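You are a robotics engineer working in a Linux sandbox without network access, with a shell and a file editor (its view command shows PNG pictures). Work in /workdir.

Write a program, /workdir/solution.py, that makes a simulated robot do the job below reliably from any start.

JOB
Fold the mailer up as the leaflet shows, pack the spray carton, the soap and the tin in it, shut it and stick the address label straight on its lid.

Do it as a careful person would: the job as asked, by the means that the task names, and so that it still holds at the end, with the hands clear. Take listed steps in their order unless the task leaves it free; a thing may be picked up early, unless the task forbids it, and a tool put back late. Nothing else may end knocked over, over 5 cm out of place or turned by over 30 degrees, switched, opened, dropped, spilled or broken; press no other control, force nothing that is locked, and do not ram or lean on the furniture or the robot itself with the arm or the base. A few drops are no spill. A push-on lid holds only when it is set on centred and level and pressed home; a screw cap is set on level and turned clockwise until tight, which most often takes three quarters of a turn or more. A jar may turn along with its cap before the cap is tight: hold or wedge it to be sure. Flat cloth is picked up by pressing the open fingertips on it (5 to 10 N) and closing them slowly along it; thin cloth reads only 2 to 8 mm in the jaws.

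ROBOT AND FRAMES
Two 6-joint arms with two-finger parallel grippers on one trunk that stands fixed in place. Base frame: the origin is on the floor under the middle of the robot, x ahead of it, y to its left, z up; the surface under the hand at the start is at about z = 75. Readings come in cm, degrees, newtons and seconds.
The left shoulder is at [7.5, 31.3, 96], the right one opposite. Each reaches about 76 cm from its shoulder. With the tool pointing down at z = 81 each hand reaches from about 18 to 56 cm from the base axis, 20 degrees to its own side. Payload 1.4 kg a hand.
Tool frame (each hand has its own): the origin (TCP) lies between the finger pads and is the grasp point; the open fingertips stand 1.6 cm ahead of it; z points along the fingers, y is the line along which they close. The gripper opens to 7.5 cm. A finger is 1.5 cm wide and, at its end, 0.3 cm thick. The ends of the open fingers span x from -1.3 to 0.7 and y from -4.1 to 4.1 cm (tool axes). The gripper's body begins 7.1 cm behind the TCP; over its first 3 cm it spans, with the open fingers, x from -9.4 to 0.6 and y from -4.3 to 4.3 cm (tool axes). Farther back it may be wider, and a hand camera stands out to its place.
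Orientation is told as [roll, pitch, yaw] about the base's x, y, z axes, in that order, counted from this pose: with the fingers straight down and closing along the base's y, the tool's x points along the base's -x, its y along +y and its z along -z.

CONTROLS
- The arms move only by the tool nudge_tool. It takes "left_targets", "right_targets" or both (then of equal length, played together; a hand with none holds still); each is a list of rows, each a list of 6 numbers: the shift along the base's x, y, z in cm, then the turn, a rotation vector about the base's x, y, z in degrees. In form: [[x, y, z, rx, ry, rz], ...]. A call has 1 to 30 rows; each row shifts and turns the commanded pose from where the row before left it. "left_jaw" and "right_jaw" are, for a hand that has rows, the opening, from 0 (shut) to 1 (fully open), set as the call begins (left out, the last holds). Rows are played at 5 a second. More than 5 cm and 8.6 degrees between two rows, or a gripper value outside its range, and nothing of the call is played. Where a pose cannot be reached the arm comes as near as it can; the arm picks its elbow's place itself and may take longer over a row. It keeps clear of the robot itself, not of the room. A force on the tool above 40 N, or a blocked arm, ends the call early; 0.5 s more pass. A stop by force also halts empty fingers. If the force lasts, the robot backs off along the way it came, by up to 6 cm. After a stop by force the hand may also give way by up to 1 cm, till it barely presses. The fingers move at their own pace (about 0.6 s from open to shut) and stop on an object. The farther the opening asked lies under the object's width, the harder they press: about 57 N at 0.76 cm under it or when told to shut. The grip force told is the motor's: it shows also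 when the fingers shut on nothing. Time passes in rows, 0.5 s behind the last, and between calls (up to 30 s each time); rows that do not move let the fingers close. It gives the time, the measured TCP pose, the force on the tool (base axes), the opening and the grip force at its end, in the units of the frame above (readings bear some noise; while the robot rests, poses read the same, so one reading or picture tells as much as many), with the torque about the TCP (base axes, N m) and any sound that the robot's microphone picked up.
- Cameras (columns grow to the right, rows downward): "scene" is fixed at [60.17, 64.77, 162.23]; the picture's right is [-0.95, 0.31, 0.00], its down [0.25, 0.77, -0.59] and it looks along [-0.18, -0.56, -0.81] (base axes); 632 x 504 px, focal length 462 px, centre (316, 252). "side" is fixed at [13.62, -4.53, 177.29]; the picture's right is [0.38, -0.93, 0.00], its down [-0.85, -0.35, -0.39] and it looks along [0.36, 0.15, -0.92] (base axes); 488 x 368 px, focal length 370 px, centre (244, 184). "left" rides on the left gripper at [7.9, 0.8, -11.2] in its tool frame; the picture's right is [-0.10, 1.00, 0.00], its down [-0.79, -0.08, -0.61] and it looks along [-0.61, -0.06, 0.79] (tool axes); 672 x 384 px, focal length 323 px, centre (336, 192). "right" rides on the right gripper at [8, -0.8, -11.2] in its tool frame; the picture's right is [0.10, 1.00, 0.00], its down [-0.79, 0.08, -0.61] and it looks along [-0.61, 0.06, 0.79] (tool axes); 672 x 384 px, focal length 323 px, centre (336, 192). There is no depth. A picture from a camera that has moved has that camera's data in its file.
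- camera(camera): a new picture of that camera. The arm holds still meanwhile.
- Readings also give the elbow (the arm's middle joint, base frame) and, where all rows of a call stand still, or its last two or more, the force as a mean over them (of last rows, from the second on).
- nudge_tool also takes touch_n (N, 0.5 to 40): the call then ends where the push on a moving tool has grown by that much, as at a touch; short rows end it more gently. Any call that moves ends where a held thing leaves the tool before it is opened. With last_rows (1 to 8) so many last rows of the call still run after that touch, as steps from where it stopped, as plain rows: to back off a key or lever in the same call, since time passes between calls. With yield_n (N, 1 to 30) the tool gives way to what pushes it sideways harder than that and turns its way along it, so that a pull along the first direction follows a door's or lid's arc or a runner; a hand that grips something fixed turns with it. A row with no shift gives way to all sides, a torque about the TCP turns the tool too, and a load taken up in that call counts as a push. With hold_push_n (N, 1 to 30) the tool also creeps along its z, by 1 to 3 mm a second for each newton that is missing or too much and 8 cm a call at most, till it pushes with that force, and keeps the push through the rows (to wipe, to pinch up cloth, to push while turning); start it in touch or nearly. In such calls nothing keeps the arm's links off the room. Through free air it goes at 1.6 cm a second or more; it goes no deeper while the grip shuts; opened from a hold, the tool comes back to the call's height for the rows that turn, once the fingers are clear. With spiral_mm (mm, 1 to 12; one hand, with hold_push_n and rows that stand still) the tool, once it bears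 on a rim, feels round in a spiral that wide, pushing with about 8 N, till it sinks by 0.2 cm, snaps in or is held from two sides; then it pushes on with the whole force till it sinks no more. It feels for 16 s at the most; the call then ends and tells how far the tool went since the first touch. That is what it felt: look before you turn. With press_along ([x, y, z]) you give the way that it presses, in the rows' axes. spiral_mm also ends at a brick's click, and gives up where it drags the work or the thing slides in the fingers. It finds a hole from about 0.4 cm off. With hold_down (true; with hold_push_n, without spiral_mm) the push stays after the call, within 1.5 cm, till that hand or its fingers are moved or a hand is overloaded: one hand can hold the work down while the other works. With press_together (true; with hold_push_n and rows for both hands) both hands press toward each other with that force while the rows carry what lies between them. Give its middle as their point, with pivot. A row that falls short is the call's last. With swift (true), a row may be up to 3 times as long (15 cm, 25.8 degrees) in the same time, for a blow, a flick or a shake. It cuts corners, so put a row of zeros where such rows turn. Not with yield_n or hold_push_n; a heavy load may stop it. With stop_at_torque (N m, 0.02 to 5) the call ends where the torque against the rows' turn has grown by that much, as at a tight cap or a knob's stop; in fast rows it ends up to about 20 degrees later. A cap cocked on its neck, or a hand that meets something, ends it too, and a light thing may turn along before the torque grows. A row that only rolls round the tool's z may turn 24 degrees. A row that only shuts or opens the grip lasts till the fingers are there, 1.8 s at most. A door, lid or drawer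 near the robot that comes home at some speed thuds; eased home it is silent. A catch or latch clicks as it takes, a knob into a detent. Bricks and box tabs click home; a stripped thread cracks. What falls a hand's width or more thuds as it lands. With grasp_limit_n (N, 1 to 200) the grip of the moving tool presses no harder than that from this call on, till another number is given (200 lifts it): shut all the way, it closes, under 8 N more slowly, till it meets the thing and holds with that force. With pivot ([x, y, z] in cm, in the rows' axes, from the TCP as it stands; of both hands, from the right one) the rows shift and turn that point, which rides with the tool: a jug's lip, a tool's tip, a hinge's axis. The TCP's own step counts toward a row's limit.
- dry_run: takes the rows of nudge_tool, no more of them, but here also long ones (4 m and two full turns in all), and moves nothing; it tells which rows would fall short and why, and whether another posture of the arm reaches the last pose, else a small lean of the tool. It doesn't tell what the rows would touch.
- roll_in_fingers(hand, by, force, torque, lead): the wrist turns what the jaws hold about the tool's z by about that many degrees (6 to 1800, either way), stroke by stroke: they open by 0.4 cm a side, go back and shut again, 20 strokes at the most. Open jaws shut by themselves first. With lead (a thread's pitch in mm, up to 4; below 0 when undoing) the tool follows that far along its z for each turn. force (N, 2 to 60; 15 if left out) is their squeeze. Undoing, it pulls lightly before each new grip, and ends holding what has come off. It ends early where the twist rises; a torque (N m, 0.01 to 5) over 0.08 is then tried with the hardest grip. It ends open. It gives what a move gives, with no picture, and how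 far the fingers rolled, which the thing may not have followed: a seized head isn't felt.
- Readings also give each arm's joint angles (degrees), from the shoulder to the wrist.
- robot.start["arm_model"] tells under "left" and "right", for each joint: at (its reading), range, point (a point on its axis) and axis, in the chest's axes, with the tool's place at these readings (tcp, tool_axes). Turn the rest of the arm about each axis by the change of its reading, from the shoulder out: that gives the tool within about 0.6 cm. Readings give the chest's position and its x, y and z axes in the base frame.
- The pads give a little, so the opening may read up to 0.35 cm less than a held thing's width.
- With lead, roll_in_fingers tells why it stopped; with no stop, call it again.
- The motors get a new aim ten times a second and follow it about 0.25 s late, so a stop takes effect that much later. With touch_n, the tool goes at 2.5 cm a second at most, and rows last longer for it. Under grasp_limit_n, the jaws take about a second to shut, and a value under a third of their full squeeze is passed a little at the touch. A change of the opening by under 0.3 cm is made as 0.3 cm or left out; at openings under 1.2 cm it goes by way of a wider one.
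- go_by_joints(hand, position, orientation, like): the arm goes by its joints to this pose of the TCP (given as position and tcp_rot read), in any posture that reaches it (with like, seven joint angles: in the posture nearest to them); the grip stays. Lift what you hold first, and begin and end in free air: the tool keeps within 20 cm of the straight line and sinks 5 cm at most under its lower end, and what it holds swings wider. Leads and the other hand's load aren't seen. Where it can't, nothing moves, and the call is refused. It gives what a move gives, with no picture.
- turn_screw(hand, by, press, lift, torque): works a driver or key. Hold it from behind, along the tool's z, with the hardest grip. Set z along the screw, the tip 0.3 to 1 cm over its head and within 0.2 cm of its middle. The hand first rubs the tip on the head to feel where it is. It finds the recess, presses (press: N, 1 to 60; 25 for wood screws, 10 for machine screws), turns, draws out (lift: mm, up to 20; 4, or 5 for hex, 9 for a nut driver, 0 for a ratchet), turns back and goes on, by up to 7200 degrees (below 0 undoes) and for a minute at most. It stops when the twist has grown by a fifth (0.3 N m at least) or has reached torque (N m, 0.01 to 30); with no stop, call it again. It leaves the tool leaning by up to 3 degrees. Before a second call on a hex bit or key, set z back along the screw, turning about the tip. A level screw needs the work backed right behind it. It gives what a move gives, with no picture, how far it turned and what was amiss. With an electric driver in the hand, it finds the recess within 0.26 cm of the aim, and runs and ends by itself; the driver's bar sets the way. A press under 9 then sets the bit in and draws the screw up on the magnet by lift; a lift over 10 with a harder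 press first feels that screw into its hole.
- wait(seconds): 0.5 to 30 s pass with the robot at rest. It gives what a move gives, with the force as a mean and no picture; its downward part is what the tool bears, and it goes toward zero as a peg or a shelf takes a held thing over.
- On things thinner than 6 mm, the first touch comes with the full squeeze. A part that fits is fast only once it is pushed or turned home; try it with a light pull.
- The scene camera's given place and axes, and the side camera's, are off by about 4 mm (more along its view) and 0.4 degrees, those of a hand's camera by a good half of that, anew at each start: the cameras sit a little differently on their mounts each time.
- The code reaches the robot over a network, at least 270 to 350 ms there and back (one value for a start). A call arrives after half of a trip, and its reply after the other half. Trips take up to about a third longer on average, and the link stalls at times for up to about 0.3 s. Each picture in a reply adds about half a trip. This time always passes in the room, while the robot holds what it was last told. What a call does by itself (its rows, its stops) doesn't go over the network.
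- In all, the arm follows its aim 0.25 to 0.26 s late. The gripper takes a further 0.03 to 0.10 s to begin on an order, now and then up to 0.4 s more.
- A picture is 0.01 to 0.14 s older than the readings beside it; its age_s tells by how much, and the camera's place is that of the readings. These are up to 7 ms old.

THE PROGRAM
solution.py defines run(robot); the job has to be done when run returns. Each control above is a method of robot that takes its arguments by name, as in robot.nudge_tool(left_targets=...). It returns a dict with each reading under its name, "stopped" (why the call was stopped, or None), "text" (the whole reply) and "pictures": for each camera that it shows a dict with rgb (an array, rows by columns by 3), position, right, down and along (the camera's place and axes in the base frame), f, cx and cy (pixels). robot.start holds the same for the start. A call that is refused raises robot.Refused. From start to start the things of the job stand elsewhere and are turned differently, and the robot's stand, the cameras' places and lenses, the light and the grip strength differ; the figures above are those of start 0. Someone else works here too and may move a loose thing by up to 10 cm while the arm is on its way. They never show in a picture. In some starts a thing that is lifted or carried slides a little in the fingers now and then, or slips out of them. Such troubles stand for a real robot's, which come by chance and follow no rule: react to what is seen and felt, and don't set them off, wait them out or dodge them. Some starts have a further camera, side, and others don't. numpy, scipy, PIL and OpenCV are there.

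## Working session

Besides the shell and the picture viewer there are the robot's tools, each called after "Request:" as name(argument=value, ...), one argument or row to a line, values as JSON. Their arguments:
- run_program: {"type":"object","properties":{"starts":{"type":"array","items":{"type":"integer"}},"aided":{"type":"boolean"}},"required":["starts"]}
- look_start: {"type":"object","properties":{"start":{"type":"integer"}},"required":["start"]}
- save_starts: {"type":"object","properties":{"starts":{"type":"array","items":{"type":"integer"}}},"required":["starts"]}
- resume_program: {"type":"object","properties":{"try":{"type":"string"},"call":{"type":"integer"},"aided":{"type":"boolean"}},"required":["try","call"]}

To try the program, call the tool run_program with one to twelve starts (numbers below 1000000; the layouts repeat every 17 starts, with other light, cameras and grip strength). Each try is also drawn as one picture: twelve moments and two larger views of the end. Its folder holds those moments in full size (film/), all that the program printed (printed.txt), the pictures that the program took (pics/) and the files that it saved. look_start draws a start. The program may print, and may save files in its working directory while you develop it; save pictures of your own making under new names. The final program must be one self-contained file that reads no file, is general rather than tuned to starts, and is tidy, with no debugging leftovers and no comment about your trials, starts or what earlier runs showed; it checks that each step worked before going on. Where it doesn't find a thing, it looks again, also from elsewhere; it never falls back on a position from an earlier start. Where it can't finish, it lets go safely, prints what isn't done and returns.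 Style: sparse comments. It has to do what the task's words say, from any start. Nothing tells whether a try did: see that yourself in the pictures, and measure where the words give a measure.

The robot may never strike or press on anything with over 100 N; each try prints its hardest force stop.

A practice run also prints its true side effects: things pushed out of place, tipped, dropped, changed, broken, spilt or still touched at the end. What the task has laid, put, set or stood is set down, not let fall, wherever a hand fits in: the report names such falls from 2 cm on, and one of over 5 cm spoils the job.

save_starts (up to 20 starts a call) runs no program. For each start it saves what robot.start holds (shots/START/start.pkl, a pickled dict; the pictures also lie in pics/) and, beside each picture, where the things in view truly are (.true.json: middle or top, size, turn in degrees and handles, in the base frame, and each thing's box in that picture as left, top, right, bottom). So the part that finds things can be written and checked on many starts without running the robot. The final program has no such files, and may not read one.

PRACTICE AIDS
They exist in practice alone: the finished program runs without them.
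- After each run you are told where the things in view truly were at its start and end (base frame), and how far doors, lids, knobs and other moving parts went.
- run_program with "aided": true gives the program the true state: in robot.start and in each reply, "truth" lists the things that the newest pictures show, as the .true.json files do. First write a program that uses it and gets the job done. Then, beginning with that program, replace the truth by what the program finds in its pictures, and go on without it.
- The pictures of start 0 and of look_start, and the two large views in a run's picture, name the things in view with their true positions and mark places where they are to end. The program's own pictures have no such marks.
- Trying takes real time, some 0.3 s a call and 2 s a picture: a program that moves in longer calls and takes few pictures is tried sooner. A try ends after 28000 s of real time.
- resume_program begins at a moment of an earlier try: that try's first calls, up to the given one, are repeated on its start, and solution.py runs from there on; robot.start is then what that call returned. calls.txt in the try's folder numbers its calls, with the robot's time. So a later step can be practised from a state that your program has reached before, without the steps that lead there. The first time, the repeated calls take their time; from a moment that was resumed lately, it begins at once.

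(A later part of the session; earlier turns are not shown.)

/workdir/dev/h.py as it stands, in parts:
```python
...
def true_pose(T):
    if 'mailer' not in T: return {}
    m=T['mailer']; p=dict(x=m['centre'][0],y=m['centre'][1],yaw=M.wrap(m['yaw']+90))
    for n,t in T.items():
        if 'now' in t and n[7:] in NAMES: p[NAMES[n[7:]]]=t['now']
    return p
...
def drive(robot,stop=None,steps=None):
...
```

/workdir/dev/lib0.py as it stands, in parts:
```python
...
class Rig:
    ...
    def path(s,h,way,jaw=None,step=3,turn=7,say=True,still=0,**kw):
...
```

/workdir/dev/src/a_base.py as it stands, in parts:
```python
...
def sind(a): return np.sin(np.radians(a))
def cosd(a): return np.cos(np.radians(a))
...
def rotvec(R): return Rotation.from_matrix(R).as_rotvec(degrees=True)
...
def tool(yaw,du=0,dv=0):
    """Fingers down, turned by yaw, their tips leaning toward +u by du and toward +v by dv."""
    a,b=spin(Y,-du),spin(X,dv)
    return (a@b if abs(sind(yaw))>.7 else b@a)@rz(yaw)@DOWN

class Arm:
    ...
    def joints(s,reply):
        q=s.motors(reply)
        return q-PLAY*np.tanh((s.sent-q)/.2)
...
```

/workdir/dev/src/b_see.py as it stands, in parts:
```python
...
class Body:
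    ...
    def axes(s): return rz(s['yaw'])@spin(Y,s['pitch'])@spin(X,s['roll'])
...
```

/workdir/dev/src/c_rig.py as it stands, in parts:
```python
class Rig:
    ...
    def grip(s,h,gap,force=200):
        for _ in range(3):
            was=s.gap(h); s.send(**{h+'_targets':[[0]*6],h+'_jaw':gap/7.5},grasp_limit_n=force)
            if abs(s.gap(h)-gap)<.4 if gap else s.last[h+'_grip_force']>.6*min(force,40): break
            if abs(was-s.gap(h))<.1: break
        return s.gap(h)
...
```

```bash
cd /workdir; python3 dev/o.py 90 56 262:312 v | cut -c1-170; python3 dev/o.py 90 s; ls runs/090_start56/film
```

```text
### 090_start56
#262 L130 l [-7 15 15] e [0.4 -0 0.4] F [0 -2 -1] g 5.01 |
 @266 L130 at [40.7 18 0] err [-0.3 -0.1 0] 968 0.89
#267 L10 l [-2.1 4 7.9] e [0.1 -0.1 0.2] F [0 0 2] g 5.01 |
#268 L133 l [-0.4 4 6.2] e [0.5 -0.2 0.3] F [0 0 21] g 4.95 | front=91 lfear=106 lid=-2
#269 L107 r [2.8 -9.4 4.2] e [0 0.2 0.1] F [1 -2 -4] g 0.21 |
#270 grip r 3.51 0.0
#271 L108 r [0.8 -16.4 13.2] e [0.1 -0 0.1] F [-4 -2 0] g 3.51 |
 @275 L134 at [40.7 18.1 0] err [-0.3 -0 0] 777 0.92 lfear:99/106
== roll_wall -1 call 275 t 453 | back=92 front=91 lfear=106 lid=-2 @41.0,18.1,0
#276 L10 r [-0.5 -26 1.2] e [0.1 0.1 0.3] F [0 0 3] g 0.0 | front=92
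#277 L146 r [-0.5 -11.4 11.1] e [0.1 -0.5 -0] F [-6 -7 0] g 0.0 | back=91 rinn=40 rout=59 rtop=15
#278 L147 r [-0.5 -12.8 9.6] e [0.4 0.1 0.7] F [3 3 2] g 7.5 | lid=-1 rinn=30 rout=80 rtop=10
#279 L148 r [-0.5 -8.3 6.6] e [0.3 -0.6 -0.2] F [-1 -4 3] g 7.5 | rinn=49 rout=90 rtop=47
#280 L149 r [-0.5 -7.8 5.2] e [0.3 -0.1 0.3] F [-2 -5 2] g 5.79 | front=91 rinn=56 rtop=58
#281 L149 r [-0.5 -7.9 4.3] e [0.2 0.4 0.3] F [-5 -7 3] g 4.59 | rinn=67 rtop=60
#282 L150 r [3 -8.2 3.6] e [-1.7 0.3 -0] F [-1 2 0] g 3.81 | rbear=91 rfear=100 rinn=85 rtop=61
#283 L151 r [3 -9.5 3.2] e [-0.4 0.3 0.1] F [3 5 0] g 0.9 | @=(41.0, 18.1, 1, 0) lfear=105 rbear=90 rfear=90 rinn=119
#284 grip r 0.9 5.4
== seat_wall -1 call 284 t 474 | rfear=90 rinn=119 rout=90 rtop=61 @41.0,18.1,1
#285 L155 r [3 -9.5 1.8] e [-0.3 0.3 1.1] F [-5 -2 8] g 0.9 | @=(41.1, 18.1, 1, 0)
#286 L156 r [3 -9.5 2.9] e [-0.3 0.3 0] F [-2 0 6] g 0.9 |
#287 L158 r [3 -9.5 2.9] e [-0.1 0.3 -0.9] F [-6 -4 14] g 0.9 |
 5.2
#288 grip r 0.9 6.1
[-6.2, -4.1, 14.6] [2.87 -9.21 1.97]
#289 L158 r [3 -9.5 2.9] e [-0.1 0.3 -1] F [-10 -8 22] g 0.93 | rinn=115 rtop=65
 6.6
#290 grip r 0.93 6.4
[-9.1, -6.8, 23.7] [2.92 -9.18 1.85]
#291 L158 r [3 -9.5 2.9] e [-0.1 0.3 -1.2] F [-14 -11 30] g 0.99 | rinn=112 rtop=68
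 6.9
#292 grip r 0.99 6.6
[-12.5, -12.2, 29.8] [2.96 -9.21 1.62]
#293 L158 r [3 -9.5 2.9] e [0.2 0.7 -1.3] F [-11 -8 30] g 1.62 | @=(41.2, 18.1, 1, 0) lbear=92 lfear=104 rbear=93 rfear=93 rinn=102 rtop=71
 6.7
#294 grip r 1.62 6.8
[-10.6, -8.8, 29.5] [3.2 -8.8 1.56]
#295 L158 r [3 -9.5 2.9] e [0.2 0.6 -1.5] F [-11 -9 30] g 1.62 | @=(41.2, 18.2, 2, 0)
 6.9
#296 grip r 1.62 6.8
[-11.9, -8.3, 30.8] [3.18 -8.87 1.32]
#297 L158 r [3 -9.5 2.9] e [0.2 0.6 -1.6] F [-12 -9 30] g 1.62 |
 6.8
#298 grip r 1.62 7.1
[-11.2, -9.5, 30.9] [3.22 -8.87 1.23]
#299 L158 r [3 -9.5 2.9] e [0.3 0.6 -1.6] F [-11 -10 31] g 1.62 | @=(41.3, 18.2, 2, 0)
 7.1
#300 grip r 1.62 7.4
[-12.4, -9.5, 31.5] [3.27 -8.86 1.24]
== EXC call 300 Failed('the tabs did not click home') ['seat_wall:161'] | rbear=93 rfear=93 rinn=102 rtop=71 @41.3,18.2,2
### 090_start56
== EXC call 300 Failed('the tabs did not click home') ['seat_wall:161'] | rbear=93 rfear=93 rinn=102 rtop=71 @41.3,18.2,2
00_205s.png
01_231s.png
02_245s.png
03_275s.png
04_308s.png
05_335s.png
06_373s.png
07_395s.png
08_426s.png
09_454s.png
10_478s.png
11_507s.png
```

```bash
cd /workdir; python3 - <<'E'
import cv2
im=cv2.imread('runs/090_start56/film/11_507s.png'); print(im.shape)
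f=cv2.imread('runs/090_start56/film.png'); print(f.shape)
cv2.imwrite('/tmp/m.png',f[f.shape[0]//2:])
E
```

```text
(400, 640, 3)
(1000, 1280, 3)
```

View /tmp/m.png

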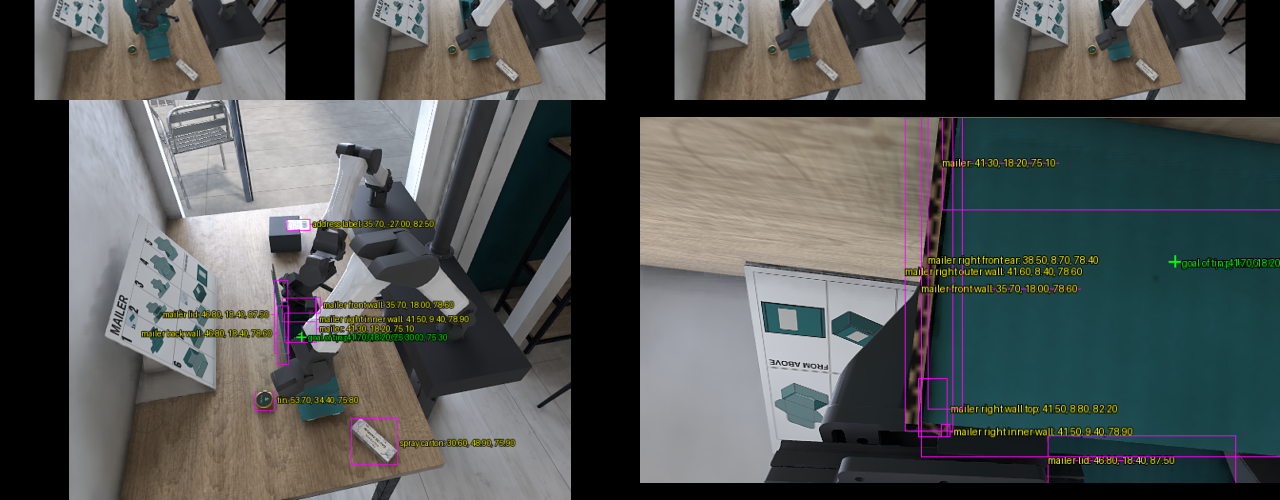

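```bash
cd /workdir; cat > solution.py <<'E'
import sys; sys.path.insert(0,'/workdir/dev'); import h
from main import *
def show(g,side=-1):
    hd=HAND[side]; p=h.true_pose(g.robot.T); a=[p[k,side] for k in('outer','top','inner')]
    d=lambda t:vec(cosd(t),sind(t)); tab=vec(9.83,.15)+6.9*d(a[0])+.68*d(a[0]+a[1])+7*d(sum(a))
    arm=g.arms[hd]; R=g.axes.T@arm.fk(arm.joints(g.last))[1]
    g.robot.say('     ',a,'tab',tab,'tip',g.tip(hd),'rot',np.round(rotvec(R@g.aim(hd)[1].T)),'M',g.axes.T@g.last[hd+'_moment'],g.last[hd+'_grip_force'])
def test(g,side=-1):
    hd=HAND[side]; arm=g.arms[hd]; arm.contact=vec(.5,0,-8.7); g.heard=''
    v=abs(g.tip(hd)[1])
    def at(z,down=0,out=0,du=45): return vec(3,v*side,z),tool(0,du),vec(0,out*side,-down)
    g.go(hd,at(3.2)); show(g); g.grip(hd,1.3); show(g)
    for z in(2.6,2,1.6,1.2): g.go(hd,at(z),still=1); show(g)
    z=g.tip(hd)[2]
    for F in(10,20): g.go(hd,at(z,F),still=1); show(g)
    g.grip(hd,0,3); show(g)
    g.go(hd,at(z,20,4),still=1); show(g)
    g.go(hd,at(z,20,4),still=10,hold_push_n=30,press_along=[0,0,-1]); show(g)
    for i in range(2):
        g.grip(hd,1.25,3); show(g); g.grip(hd,0,3); show(g)
def run(robot): h.drive(robot,steps=[(test,)])
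E
```

```text
(no output)
```

Request:
resume_program(
  try="090_start56",
  call=284,
  aided=true,
)

```text
start 56: the program ran to its end; ended at 497 s after 15 calls; force stops 0; side effects: order box right side is still touched; order box right inner is still touched; order box left front ear is still touched; order box left back ear is still touched; order box right roll is still touched; picture: runs/091_start56/film.png
truly, at the start (base frame, cm): mailer middle [28.8, 15.5, 75.1], turned -114.0 degrees; spray carton middle [38.8, 46.6, 75.9], turned -67.0 degrees; mailer inside top [29.2, 15.3, 75.3], turned -114.0 degrees; soap middle [27.2, -19.9, 75.8], turned -86.0 degrees; tin middle [48.7, 30.7, 75.8], turned 78.0 degrees; address label middle [35.7, -27.0, 82.5], turned -96.0 degrees; mailer right back ear middle [32.0, 0.8, 75.1], turned to 0.0 degrees (shut 90.0, open 0.0); mailer right wall top middle [21.7, -0.1, 75.1], turned to 0.0 degrees (shut 90.0, open 0.0); mailer right outer wall middle [23.3, 3.3, 75.1], turned to -0.0 degrees (shut 90.0, open 0.0); mailer right inner wall middle [20.2, -3.5, 75.1], turned to 0.0 degrees (shut 90.0, open 0.0); mailer right lid wing middle [40.6, -2.2, 75.1], turned to 0.0 degrees (shut 90.0, open 0.0); mailer right front ear middle [15.7, 8.2, 75.1], turned to -0.0 degrees (shut 90.0, open 0.0); mailer back wall middle [37.1, 11.7, 75.1], turned to -0.0 degrees (shut 90.0, open 0.0); mailer lid middle [45.2, 8.0, 75.1], turned to -0.0 degrees (shut 90.0, open 0.0); mailer front wall middle [20.5, 19.2, 75.1], turned to 0.0 degrees (shut 90.0, open 0.0); mailer left front ear middle [25.6, 30.1, 75.1], turned to -0.0 degrees (shut 90.0, open 0.0)
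truly, at the end (base frame, cm): mailer middle [41.1, 18.1, 75.1], turned -89.0 degrees; spray carton middle [30.6, 48.9, 75.9], turned -57.0 degrees; mailer inside top [41.5, 18.1, 75.3], turned -89.0 degrees; soap middle [27.2, -19.9, 75.8], turned -86.0 degrees; tin middle [53.7, 34.4, 75.8], turned 82.0 degrees; address label middle [35.7, -27.0, 82.5], turned -96.0 degrees; mailer right back ear middle [44.2, 8.6, 78.4], turned to 89.5 degrees (shut 90.0, open 0.0); mailer right inner wall middle [41.2, 9.3, 78.9], turned to 100.5 degrees (shut 90.0, open 0.0); mailer right outer wall middle [41.2, 8.2, 78.6], turned to 89.5 degrees (shut 90.0, open 0.0); mailer right wall top middle [41.2, 8.5, 82.2], turned to 72.7 degrees (shut 90.0, open 0.0); mailer right front ear middle [38.1, 8.5, 78.4], turned to 89.5 degrees (shut 90.0, open 0.0); mailer left front ear middle [37.8, 26.9, 78.4], turned to 105.0 degrees (shut 90.0, open 0.0); mailer left back ear middle [44.0, 27.6, 78.4], turned to 90.9 degrees (shut 90.0, open 0.0); mailer back wall middle [46.6, 18.1, 78.6], turned to 91.2 degrees (shut 90.0, open 0.0); mailer lid middle [46.6, 18.1, 87.5], turned to -1.2 degrees (shut 90.0, open 0.0); mailer front wall middle [35.5, 18.0, 78.6], turned to 91.2 degrees (shut 90.0, open 0.0)
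truly, parts that move: mailer right back ear turns from 90 (shut) to 0 (open) degrees: 0 at the start, 0 to 91 on the way, 89.5 at the end; mailer right wall top turns from 90 (shut) to 0 (open) degrees: 0 at the start, 0 to 72.8 on the way, 72.7 at the end; mailer right outer wall turns from 90 (shut) to 0 (open) degrees: -0 at the start, -0 to 90.4 on the way, 89.5 at the end; mailer right inner wall turns from 90 (shut) to 0 (open) degrees: 0 at the start, 0 to 119 on the way, 100.5 at the end; mailer right lid wing turns from 90 (shut) to 0 (open) degrees: 0 at the start, 0 to 0 on the way, 0 at the end; mailer right front ear turns from 90 (shut) to 0 (open) degrees: -0 at the start, -0 to 103.4 on the way, 89.5 at the end; mailer back wall turns from 90 (shut) to 0 (open) degrees: -0 at the start, -0 to 92.4 on the way, 91.2 at the end; mailer lid turns from 90 (shut) to 0 (open) degrees: -0 at the start, -1.9 to -0 on the way, -1.2 at the end
```

```bash
cd /workdir; python3 dev/o.py 91 56 v | cut -c1-170
```

```text
### 091_start56
== test call 284 t 474 | back=91 front=91 lbear=91 lfear=105 linn=18 rbear=90 rfear=90 rinn=119 rout=90 rtop=61 @41.0,18.1,1
#285 L0 r [3 -9.2 3.2] e [-0.5 -0.1 -0] F [0 -2 2] g 0.9 | @=(41.0, 18.1, 1, 0) back=91 front=91 lbear=91 lfear=105 lid=-1 linn=18 ltop=1 rbear=90 rfear=90 rinn=119 rout=
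 [90.4, 60.6, 119.0] tab [9.19 0.38] tip [2.52 -9.31 3.18] rot [-0 1 0] M [0.09 0.15 0.06] 5.3
#286 grip r 1.32 1.9 rinn=115 rtop=59
 [90.2, 59.0, 115.4] tab [8.56 0.43] tip [2.6 -9.06 3.24] rot [-0 1 0] M [0.08 0.05 0.05] 1.9
#287 L0 r [3 -9.2 2.6] e [-0.4 0.2 0.5] F [-1 -2 3] g 1.32 | rinn=116
 [90.2, 58.6, 115.9] tab [8.58 0.43] tip [2.62 -9 3.11] rot [-1 0 0] M [-0.01 0.09 0.09] 1.3
#288 L0 r [3 -9.2 2] e [-0.2 0.2 0.8] F [-1 -2 3] g 1.32 | rinn=117 rtop=58
 [90.3, 57.6, 117.1] tab [8.61 0.44] tip [2.81 -9 2.83] rot [-1 -0 -0] M [-0.02 0.08 0.01] 1.8
#289 L0 r [3 -9.2 1.6] e [0 0.2 0.8] F [1 -1 3] g 1.32 | rinn=118 rtop=57
 [90.3, 57.0, 118.2] tab [8.67 0.44] tip [3 -9.06 2.45] rot [-1 -1 -0] M [0.01 0.05 0] 1.5
#290 L0 r [3 -9.2 1.2] e [0 0.2 1.1] F [-2 -1 5] g 1.32 |
 [90.3, 56.7, 118.5] tab [8.67 0.44] tip [3.02 -9.01 2.27] rot [-1 -1 -0] M [0.02 0.2 0.07] 1.9
#291 L0 r [3 -9.2 2.3] e [-0.1 0.3 -0] F [3 4 5] g 1.32 |
 [90.3, 56.9, 118.5] tab [8.7 0.44] tip [2.89 -8.92 2.25] rot [-1 -1 -0] M [0 0.23 -0.03] 0.4
#292 L0 r [3 -9.2 2.3] e [-0.2 0.1 -0.3] F [3 4 13] g 1.32 | rinn=116 rtop=60
 [90.1, 59.6, 116.0] tab [8.71 0.41] tip [2.81 -9.12 1.97] rot [-1 -1 -0] M [-0.18 0.9 -0.22] 0.5
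#293 grip r 0.9 5.8 rinn=115 rtop=65
 [90.2, 64.9, 114.9] tab [9.19 0.34] tip [2.72 -9.19 1.92] rot [-1 -1 -0] M [-0.1 0.67 -0.08] 5.8
#294 L0 r [3 -9.2 2.3] e [-0.2 -0.3 -0.4] F [2 5 14] g 0.9 |
 [90.2, 65.2, 114.7] tab [9.2 0.33] tip [2.79 -9.53 1.89] rot [-1 -1 -0] M [0.04 0.66 -0.03] 5.5
#295 L0 r [3 -9.2 2.3] e [-0.2 -0.3 -1.1] F [-7 -3 27] g 0.96 | rinn=112 rtop=68
 [90.1, 68.3, 111.7] tab [9.2 0.3] tip [2.76 -9.58 1.22] rot [-3 -0 -0] M [0.42 1.25 0.08] 5.6
#296 grip r 1.65 4.6 @=(41.1, 18.1, 1, 0) rinn=100 rtop=73
 [89.5, 72.8, 100.3] tab [8.34 0.31] tip [2.8 -9.33 1.4] rot [-3 -1 0] M [0.13 1.65 -0.18] 4.6
#297 grip r 1.65 5.2
 [89.5, 72.8, 100.4] tab [8.35 0.31] tip [2.8 -9.33 1.4] rot [-3 -1 0] M [0.14 1.66 -0.16] 5.2
#298 grip r 1.65 5.6
 [89.5, 72.7, 100.4] tab [8.34 0.32] tip [2.8 -9.33 1.4] rot [-3 -1 0] M [0.13 1.65 -0.14] 5.6
#299 grip r 1.65 4.9
 [89.5, 72.7, 100.5] tab [8.35 0.31] tip [2.81 -9.33 1.4] rot [-3 -1 0] M [0.14 1.6 -0.14] 4.9
== end call 299 t 496 real 31 | rinn=100 rtop=73 @41.1,18.1,1
```

```bash
cd /workdir; wc -l dev/src/*.py dev/h.py; cat dev/src/a_base.py; cat dev/src/c_rig.py
```

```text
  117 dev/src/a_base.py
  297 dev/src/b_see.py
   72 dev/src/c_rig.py
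   96 dev/src/d_look.py
  103 dev/src/d_move.py
  184 dev/src/e_fold.py
   43 dev/src/e_pack.py
   62 dev/src/f_shut.py
   36 dev/src/g_label.py
    5 dev/src/h_job.py
  122 dev/h.py
 1137 total
"""Fold a mailer, pack three things in it, shut it and stick the address label on.

Lengths are in cm, angles in degrees, forces in N. Moves are given in the mailer's frame:
u away from the robot, v to the left, z up from the table. A side is 1 (left) or -1 (right).
"""
import copy
import re
import cv2
import numpy as np
from scipy.spatial.transform import Rotation

TABLE=75.
X,Y,Z=np.eye(3)
ZERO=np.zeros(3)
SIDES=(1,-1)
HAND={1:'left',-1:'right'}
DOWN=np.diag([-1.,1,-1])
TIP=np.array([.1,0,1.6])
JOINTS=[0,1,3,4,5,6]
STIFFNESS=np.array([75,80,80,13,10.5,10])
PLAY=np.array([.22,.03,.08,.05,.05,0])

class Failed(Exception):
    """A step did not work."""

class Unreachable(Failed):
    """A pose is beyond the arm."""

def vec(*a): return np.array(a,float)
def norm(v): return float(np.linalg.norm(v))
def unit(v): return np.asarray(v,float)/(norm(v)+1e-9)
def sind(a): return np.sin(np.radians(a))
def cosd(a): return np.cos(np.radians(a))
def heading(v): return float(np.degrees(np.arctan2(v[1],v[0])))
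def wrap(a,period=360): return (a+period/2)%period-period/2
def spin(axis,angle):
    x,y,z=axis; K=np.array([[0,-z,y],[z,0,-x],[-y,x,0]])
    return np.eye(3)+sind(angle)*K+(1-cosd(angle))*K@K
def rz(angle): return spin(Z,angle)
def rotvec(R): return Rotation.from_matrix(R).as_rotvec(degrees=True)
def rotmat(v): return spin(unit(v),norm(v))
def tool(yaw,du=0,dv=0):
    """Fingers down, turned by yaw, their tips leaning toward +u by du and toward +v by dv."""
    a,b=spin(Y,-du),spin(X,dv)
    return (a@b if abs(sind(yaw))>.7 else b@a)@rz(yaw)@DOWN

class Arm:
    """Kinematics at the fingertips, allowing for joint offsets, friction and compliance."""
    def __init__(s,start,name):
        m=start['arm_model'][name]; chest=vec(*start['chest position'])
        side=1 if name=='left' else -1; s.name,s.lean,s.middle=name,vec(.2*side,-.9,0),vec(38,15*side,85)
        s.at=np.array(m['at'])[JOINTS]; s.limits=np.array(m['range'],float)[JOINTS]
        s.points=np.array(m['point'])[JOINTS]+chest; s.axes=[unit(m['axis'][j]) for j in JOINTS]
        s.R=Rotation.from_matrix(np.array(m['tool_axes']).T).as_matrix(); s.tip=m['tcp']+chest+s.R@TIP
        s.bias=np.zeros(17); s.contact=ZERO; s.sync(start)
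    def fk(s,q,true=True):
        """Fingertips, tool axes, and the joints' points and axes: as they truly lie, or as they are read."""
        R,t,points,axes=np.eye(3),ZERO,[],[]
        if true:
            R=rotmat(vec(*s.bias[9:11],0)+s.lean); t=s.bias[6:9]+s.middle-R@s.middle; q=q+s.bias[:6]
        for point,axis,angle in zip(s.points,s.axes,q-s.at):
            points.append(R@point+t); axes.append(R@axis)
            Q=spin(axis,angle); t=R@(point-Q@point)+t; R=R@Q
        return R@s.tip+t,R@s.R,np.array(points),np.array(axes)
    def ik(s,p,R,q,margin=2,true=True):
        for _ in range(30):
            p0,R0,points,axes=s.fk(q,true)
            e=np.r_[p-p0,15*np.radians(rotvec(R@R0.T))]
            if norm(e)<.005: break
            J=np.vstack([np.cross(axes,p0-points).T,15*axes.T])
            d=np.degrees(np.linalg.solve(J.T@J+.3*np.eye(6),J.T@e))
            q=np.clip(q+d*min(1,20/np.abs(d).max()),s.limits[:,0]+margin,s.limits[:,1]-margin)
        return q,norm(e)
    def solve(s,p,R):
        q,error=s.ik(p,R,s.q)
        if error>.15 or q[2]<36: raise Unreachable(f'the {s.name} hand cannot reach {p.round()}')
        return q
    def read(s,reply):
        R=Rotation.from_euler('xyz',reply[s.name+'_tcp_rot'],degrees=True).as_matrix()@DOWN
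        return reply[s.name+'_position']+R@TIP,R
    def motors(s,reply): return s.ik(*s.read(reply),np.array(reply[s.name+'_joint angles'])[JOINTS],-3,False)[0]
    def joints(s,reply):
        q=s.motors(reply)
        return q-PLAY*np.tanh((s.sent-q)/.2)
    def sync(s,reply):
        """Start afresh from where the arm is, as the robot does after a stop."""
        s.command=s.read(reply); s.q=s.sent=s.motors(reply)
        s.goal=s.fk(s.q)[:2]; s.lag=np.zeros(6); s.trim=s.force=ZERO
    def plan(s,way,step,turn):
        poses=[]; (p0,R0),F0=s.goal,s.force
        for p,R,F in way:
            r=rotvec(R@R0.T); n=int(max(norm(p-p0)/step,norm(r)/turn,norm(F-F0)/3)-1e-6)+1
            poses+=[(p0+(p-p0)*k/n,rotmat(r*k/n)@R0,F0+(F-F0)*k/n) for k in range(1,n+1)]
            p0,R0,F0=p,R,F
        return poses
    def row(s,p,R,F):
        """The row that brings the fingertips to p, R while they push with F."""
        q=s.solve(p,R); points,axes=s.fk(q)[2:]
        band=vec(.36,.45+.016*norm((points[3]-points[1])[:2]),.38,.5,.42,.42)+PLAY
        s.lag=np.clip(s.lag+10*(q-s.q),-band,band); s.q,s.goal,s.force=q,(p,R),F
        load=np.cross(axes,p-points)@F+np.cross(axes,R@s.contact)@Z*F[2]
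        s.sent=q+s.lag+np.degrees(load/100/STIFFNESS)
        p,R=s.fk(s.sent,False)[:2]; p0,R0=s.command; tcp=p0-R0@TIP
        d=np.r_[p+s.trim-R@TIP-tcp,rotvec(R@R0.T)]; d/=max(1,norm(d[:3])/4.9,norm(d[3:])/8.5)
        R=rotmat(d[3:])@R0; s.command=(tcp+d[:3]+R@TIP,R)
        return d.tolist()

def hand_parts(gap):
    """Corners of the convex parts of a hand in its own axes, from the fingertips."""
    def block(xs,ys,depth): return [(x-.1,y,-depth) for x in xs for y in ys]
    def finger(side,sections): return [p for d,x in sections for p in block((-x,.6),(side*gap/2,side*(gap/2+.17+.32*min(d,7.7))),d)]
    parts=[finger(side,sections) for side in SIDES for sections in (((0,.4),(4,3.3)),((4,3.3),(6,5.4)),((6,5.4),(7.7,9.4),(8.7,9.4)))]
    parts.append([p for d in (8.7,11.5) for p in block((-9.4,.6),(-4.3,4.3),d)])
    parts.append([(-4.5+r*cosd(a),r*sind(a),-d) for d,r in ((11.5,3),(24,3.7)) for a in range(0,360,45)])
    parts.append([p for d in (13.2,14.6) for p in block((-2,8),(-.7,.7),d)])
    parts.append([p for d in (12.3,15.6) for p in block((7.1,10.3),(-2.2,2.2),d)])
    return [np.array(part) for part in parts]
class Rig:
    """Both arms and all cameras, worked in a frame that lies on the table."""
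    def __init__(s,robot):
        s.robot=robot; s.last=robot.start; s.heard=''
        s.arms={h:Arm(robot.start,h) for h in HAND.values()}; s.resume={}
        s.fixed=[name for name in ('scene','side') if name in robot.start['pictures']]
        s.bias={name:s.arms[name].bias if name in s.arms else np.zeros(6) for name in s.fixed+list(s.arms)}
        s.frame(0,0,0)
    def frame(s,x,y,yaw): s.origin,s.axes=vec(x,y,TABLE),rz(yaw)
    def local(s,p): return s.axes.T@(p-s.origin)
    def world(s,p): return s.origin+s.axes@p
    def tip(s,h):
        arm=s.arms[h]
        return s.local(arm.fk(arm.joints(s.last))[0])
    def aim(s,h):
        p,R=s.arms[h].goal
        return s.local(p),s.axes.T@R
    def gap(s,h): return s.last[h+'_finger_gap']
    def send(s,**call):
        s.last=reply=s.robot.nudge_tool(**call)
        s.heard+=' '.join(line for line in reply['text'].split('\n') if 'heard' in line)
        short='out of reach' in reply['text']
        for h,arm in s.arms.items():
            if reply['stopped'] or short and h+'_targets' in call:
                s.resume.setdefault(h,(*arm.goal,arm.force)); arm.sync(reply)
        return not (reply['stopped'] or short)
    def play(s,ways,jaw=None,step=2.5,turn=6,still=0,free=False,brace=None,**options):
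        """Move hands along ways, whose points are a place, or (place, orientation[, force]).

        With free, the miss at the end trims later moves. The hand named by brace pushes against the moving one.
        """
        plans={}
        for h,way in ways.items():
            R=s.aim(h)[1]; points=[]
            for w in way:
                p,turned,F=(*w,ZERO)[:3] if np.ndim(w[0]) else (w,None,ZERO); R=R if turned is None else turned
                points.append((s.world(vec(*p)),s.axes@R,s.axes@vec(*F)))
            plans[h]=s.arms[h].plan(points,step,turn)
        for other,pose in s.resume.items():
            if other not in ways and norm(pose[0]-s.arms[other].goal[0])<2.5:
                s.arms[other].goal,s.arms[other].force=pose[:2],pose[2]; plans[other]=[pose]
        if brace: plans[brace]=[(*s.arms[brace].goal,vec(-F[0],-F[1],s.arms[brace].force[2])) for _,_,F in plans[h]]
        s.resume={}; n=max(map(len,plans.values()))+still
        plans={h:poses+poses[-1:]*(n-len(poses)) for h,poses in plans.items()}
        if jaw is not None: options.update({h+'_jaw':g/7.5 for h,g in (jaw if isinstance(jaw,dict) else dict.fromkeys(ways,jaw)).items()})
        done=s.perform(plans,options)
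        for h in ways if free and done else ():
            miss=s.axes@(s.aim(h)[0]-s.tip(h))
            if norm(miss)<1.5: s.arms[h].trim=s.arms[h].trim+.5*miss
        return done
    def perform(s,plans,options,tries=3):
        arms={h:copy.copy(s.arms[h]) for h in plans}
        rows={h:[arms[h].row(*pose) for pose in poses] for h,poses in plans.items()}
        for h,arm in arms.items(): vars(s.arms[h]).update(vars(arm))
        n=len(rows[h])
        for i in range(0,n,30):
            if s.send(**{h+'_targets':rows[h][i:i+30] for h in rows},**options): continue
            emptied=re.search(r'in row (\d+).*left the tool',s.last['text'])
            if not emptied or not tries: return False
            k=min(i+int(emptied[1]),n)-1
            rest={h:plans.get(h,[pose]*n)[k:] for h,pose in s.resume.items()}; s.resume={}
            return s.perform(rest,options,tries-1)
        return True
    def go(s,h,*way,**options): return s.play({h:way},**options)
    def grip(s,h,gap,force=200):
        for _ in range(3):
            was=s.gap(h); s.send(**{h+'_targets':[[0]*6],h+'_jaw':gap/7.5},grasp_limit_n=force)
            if abs(s.gap(h)-gap)<.4 if gap else s.last[h+'_grip_force']>.6*min(force,40): break
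            if abs(was-s.gap(h))<.1: break
        return s.gap(h)
    def wait(s,seconds): s.last=s.robot.wait(seconds=seconds)
    def look(s,*names): return [View(name,s.robot.camera(camera=name)['pictures'][name],s) for name in names]
```

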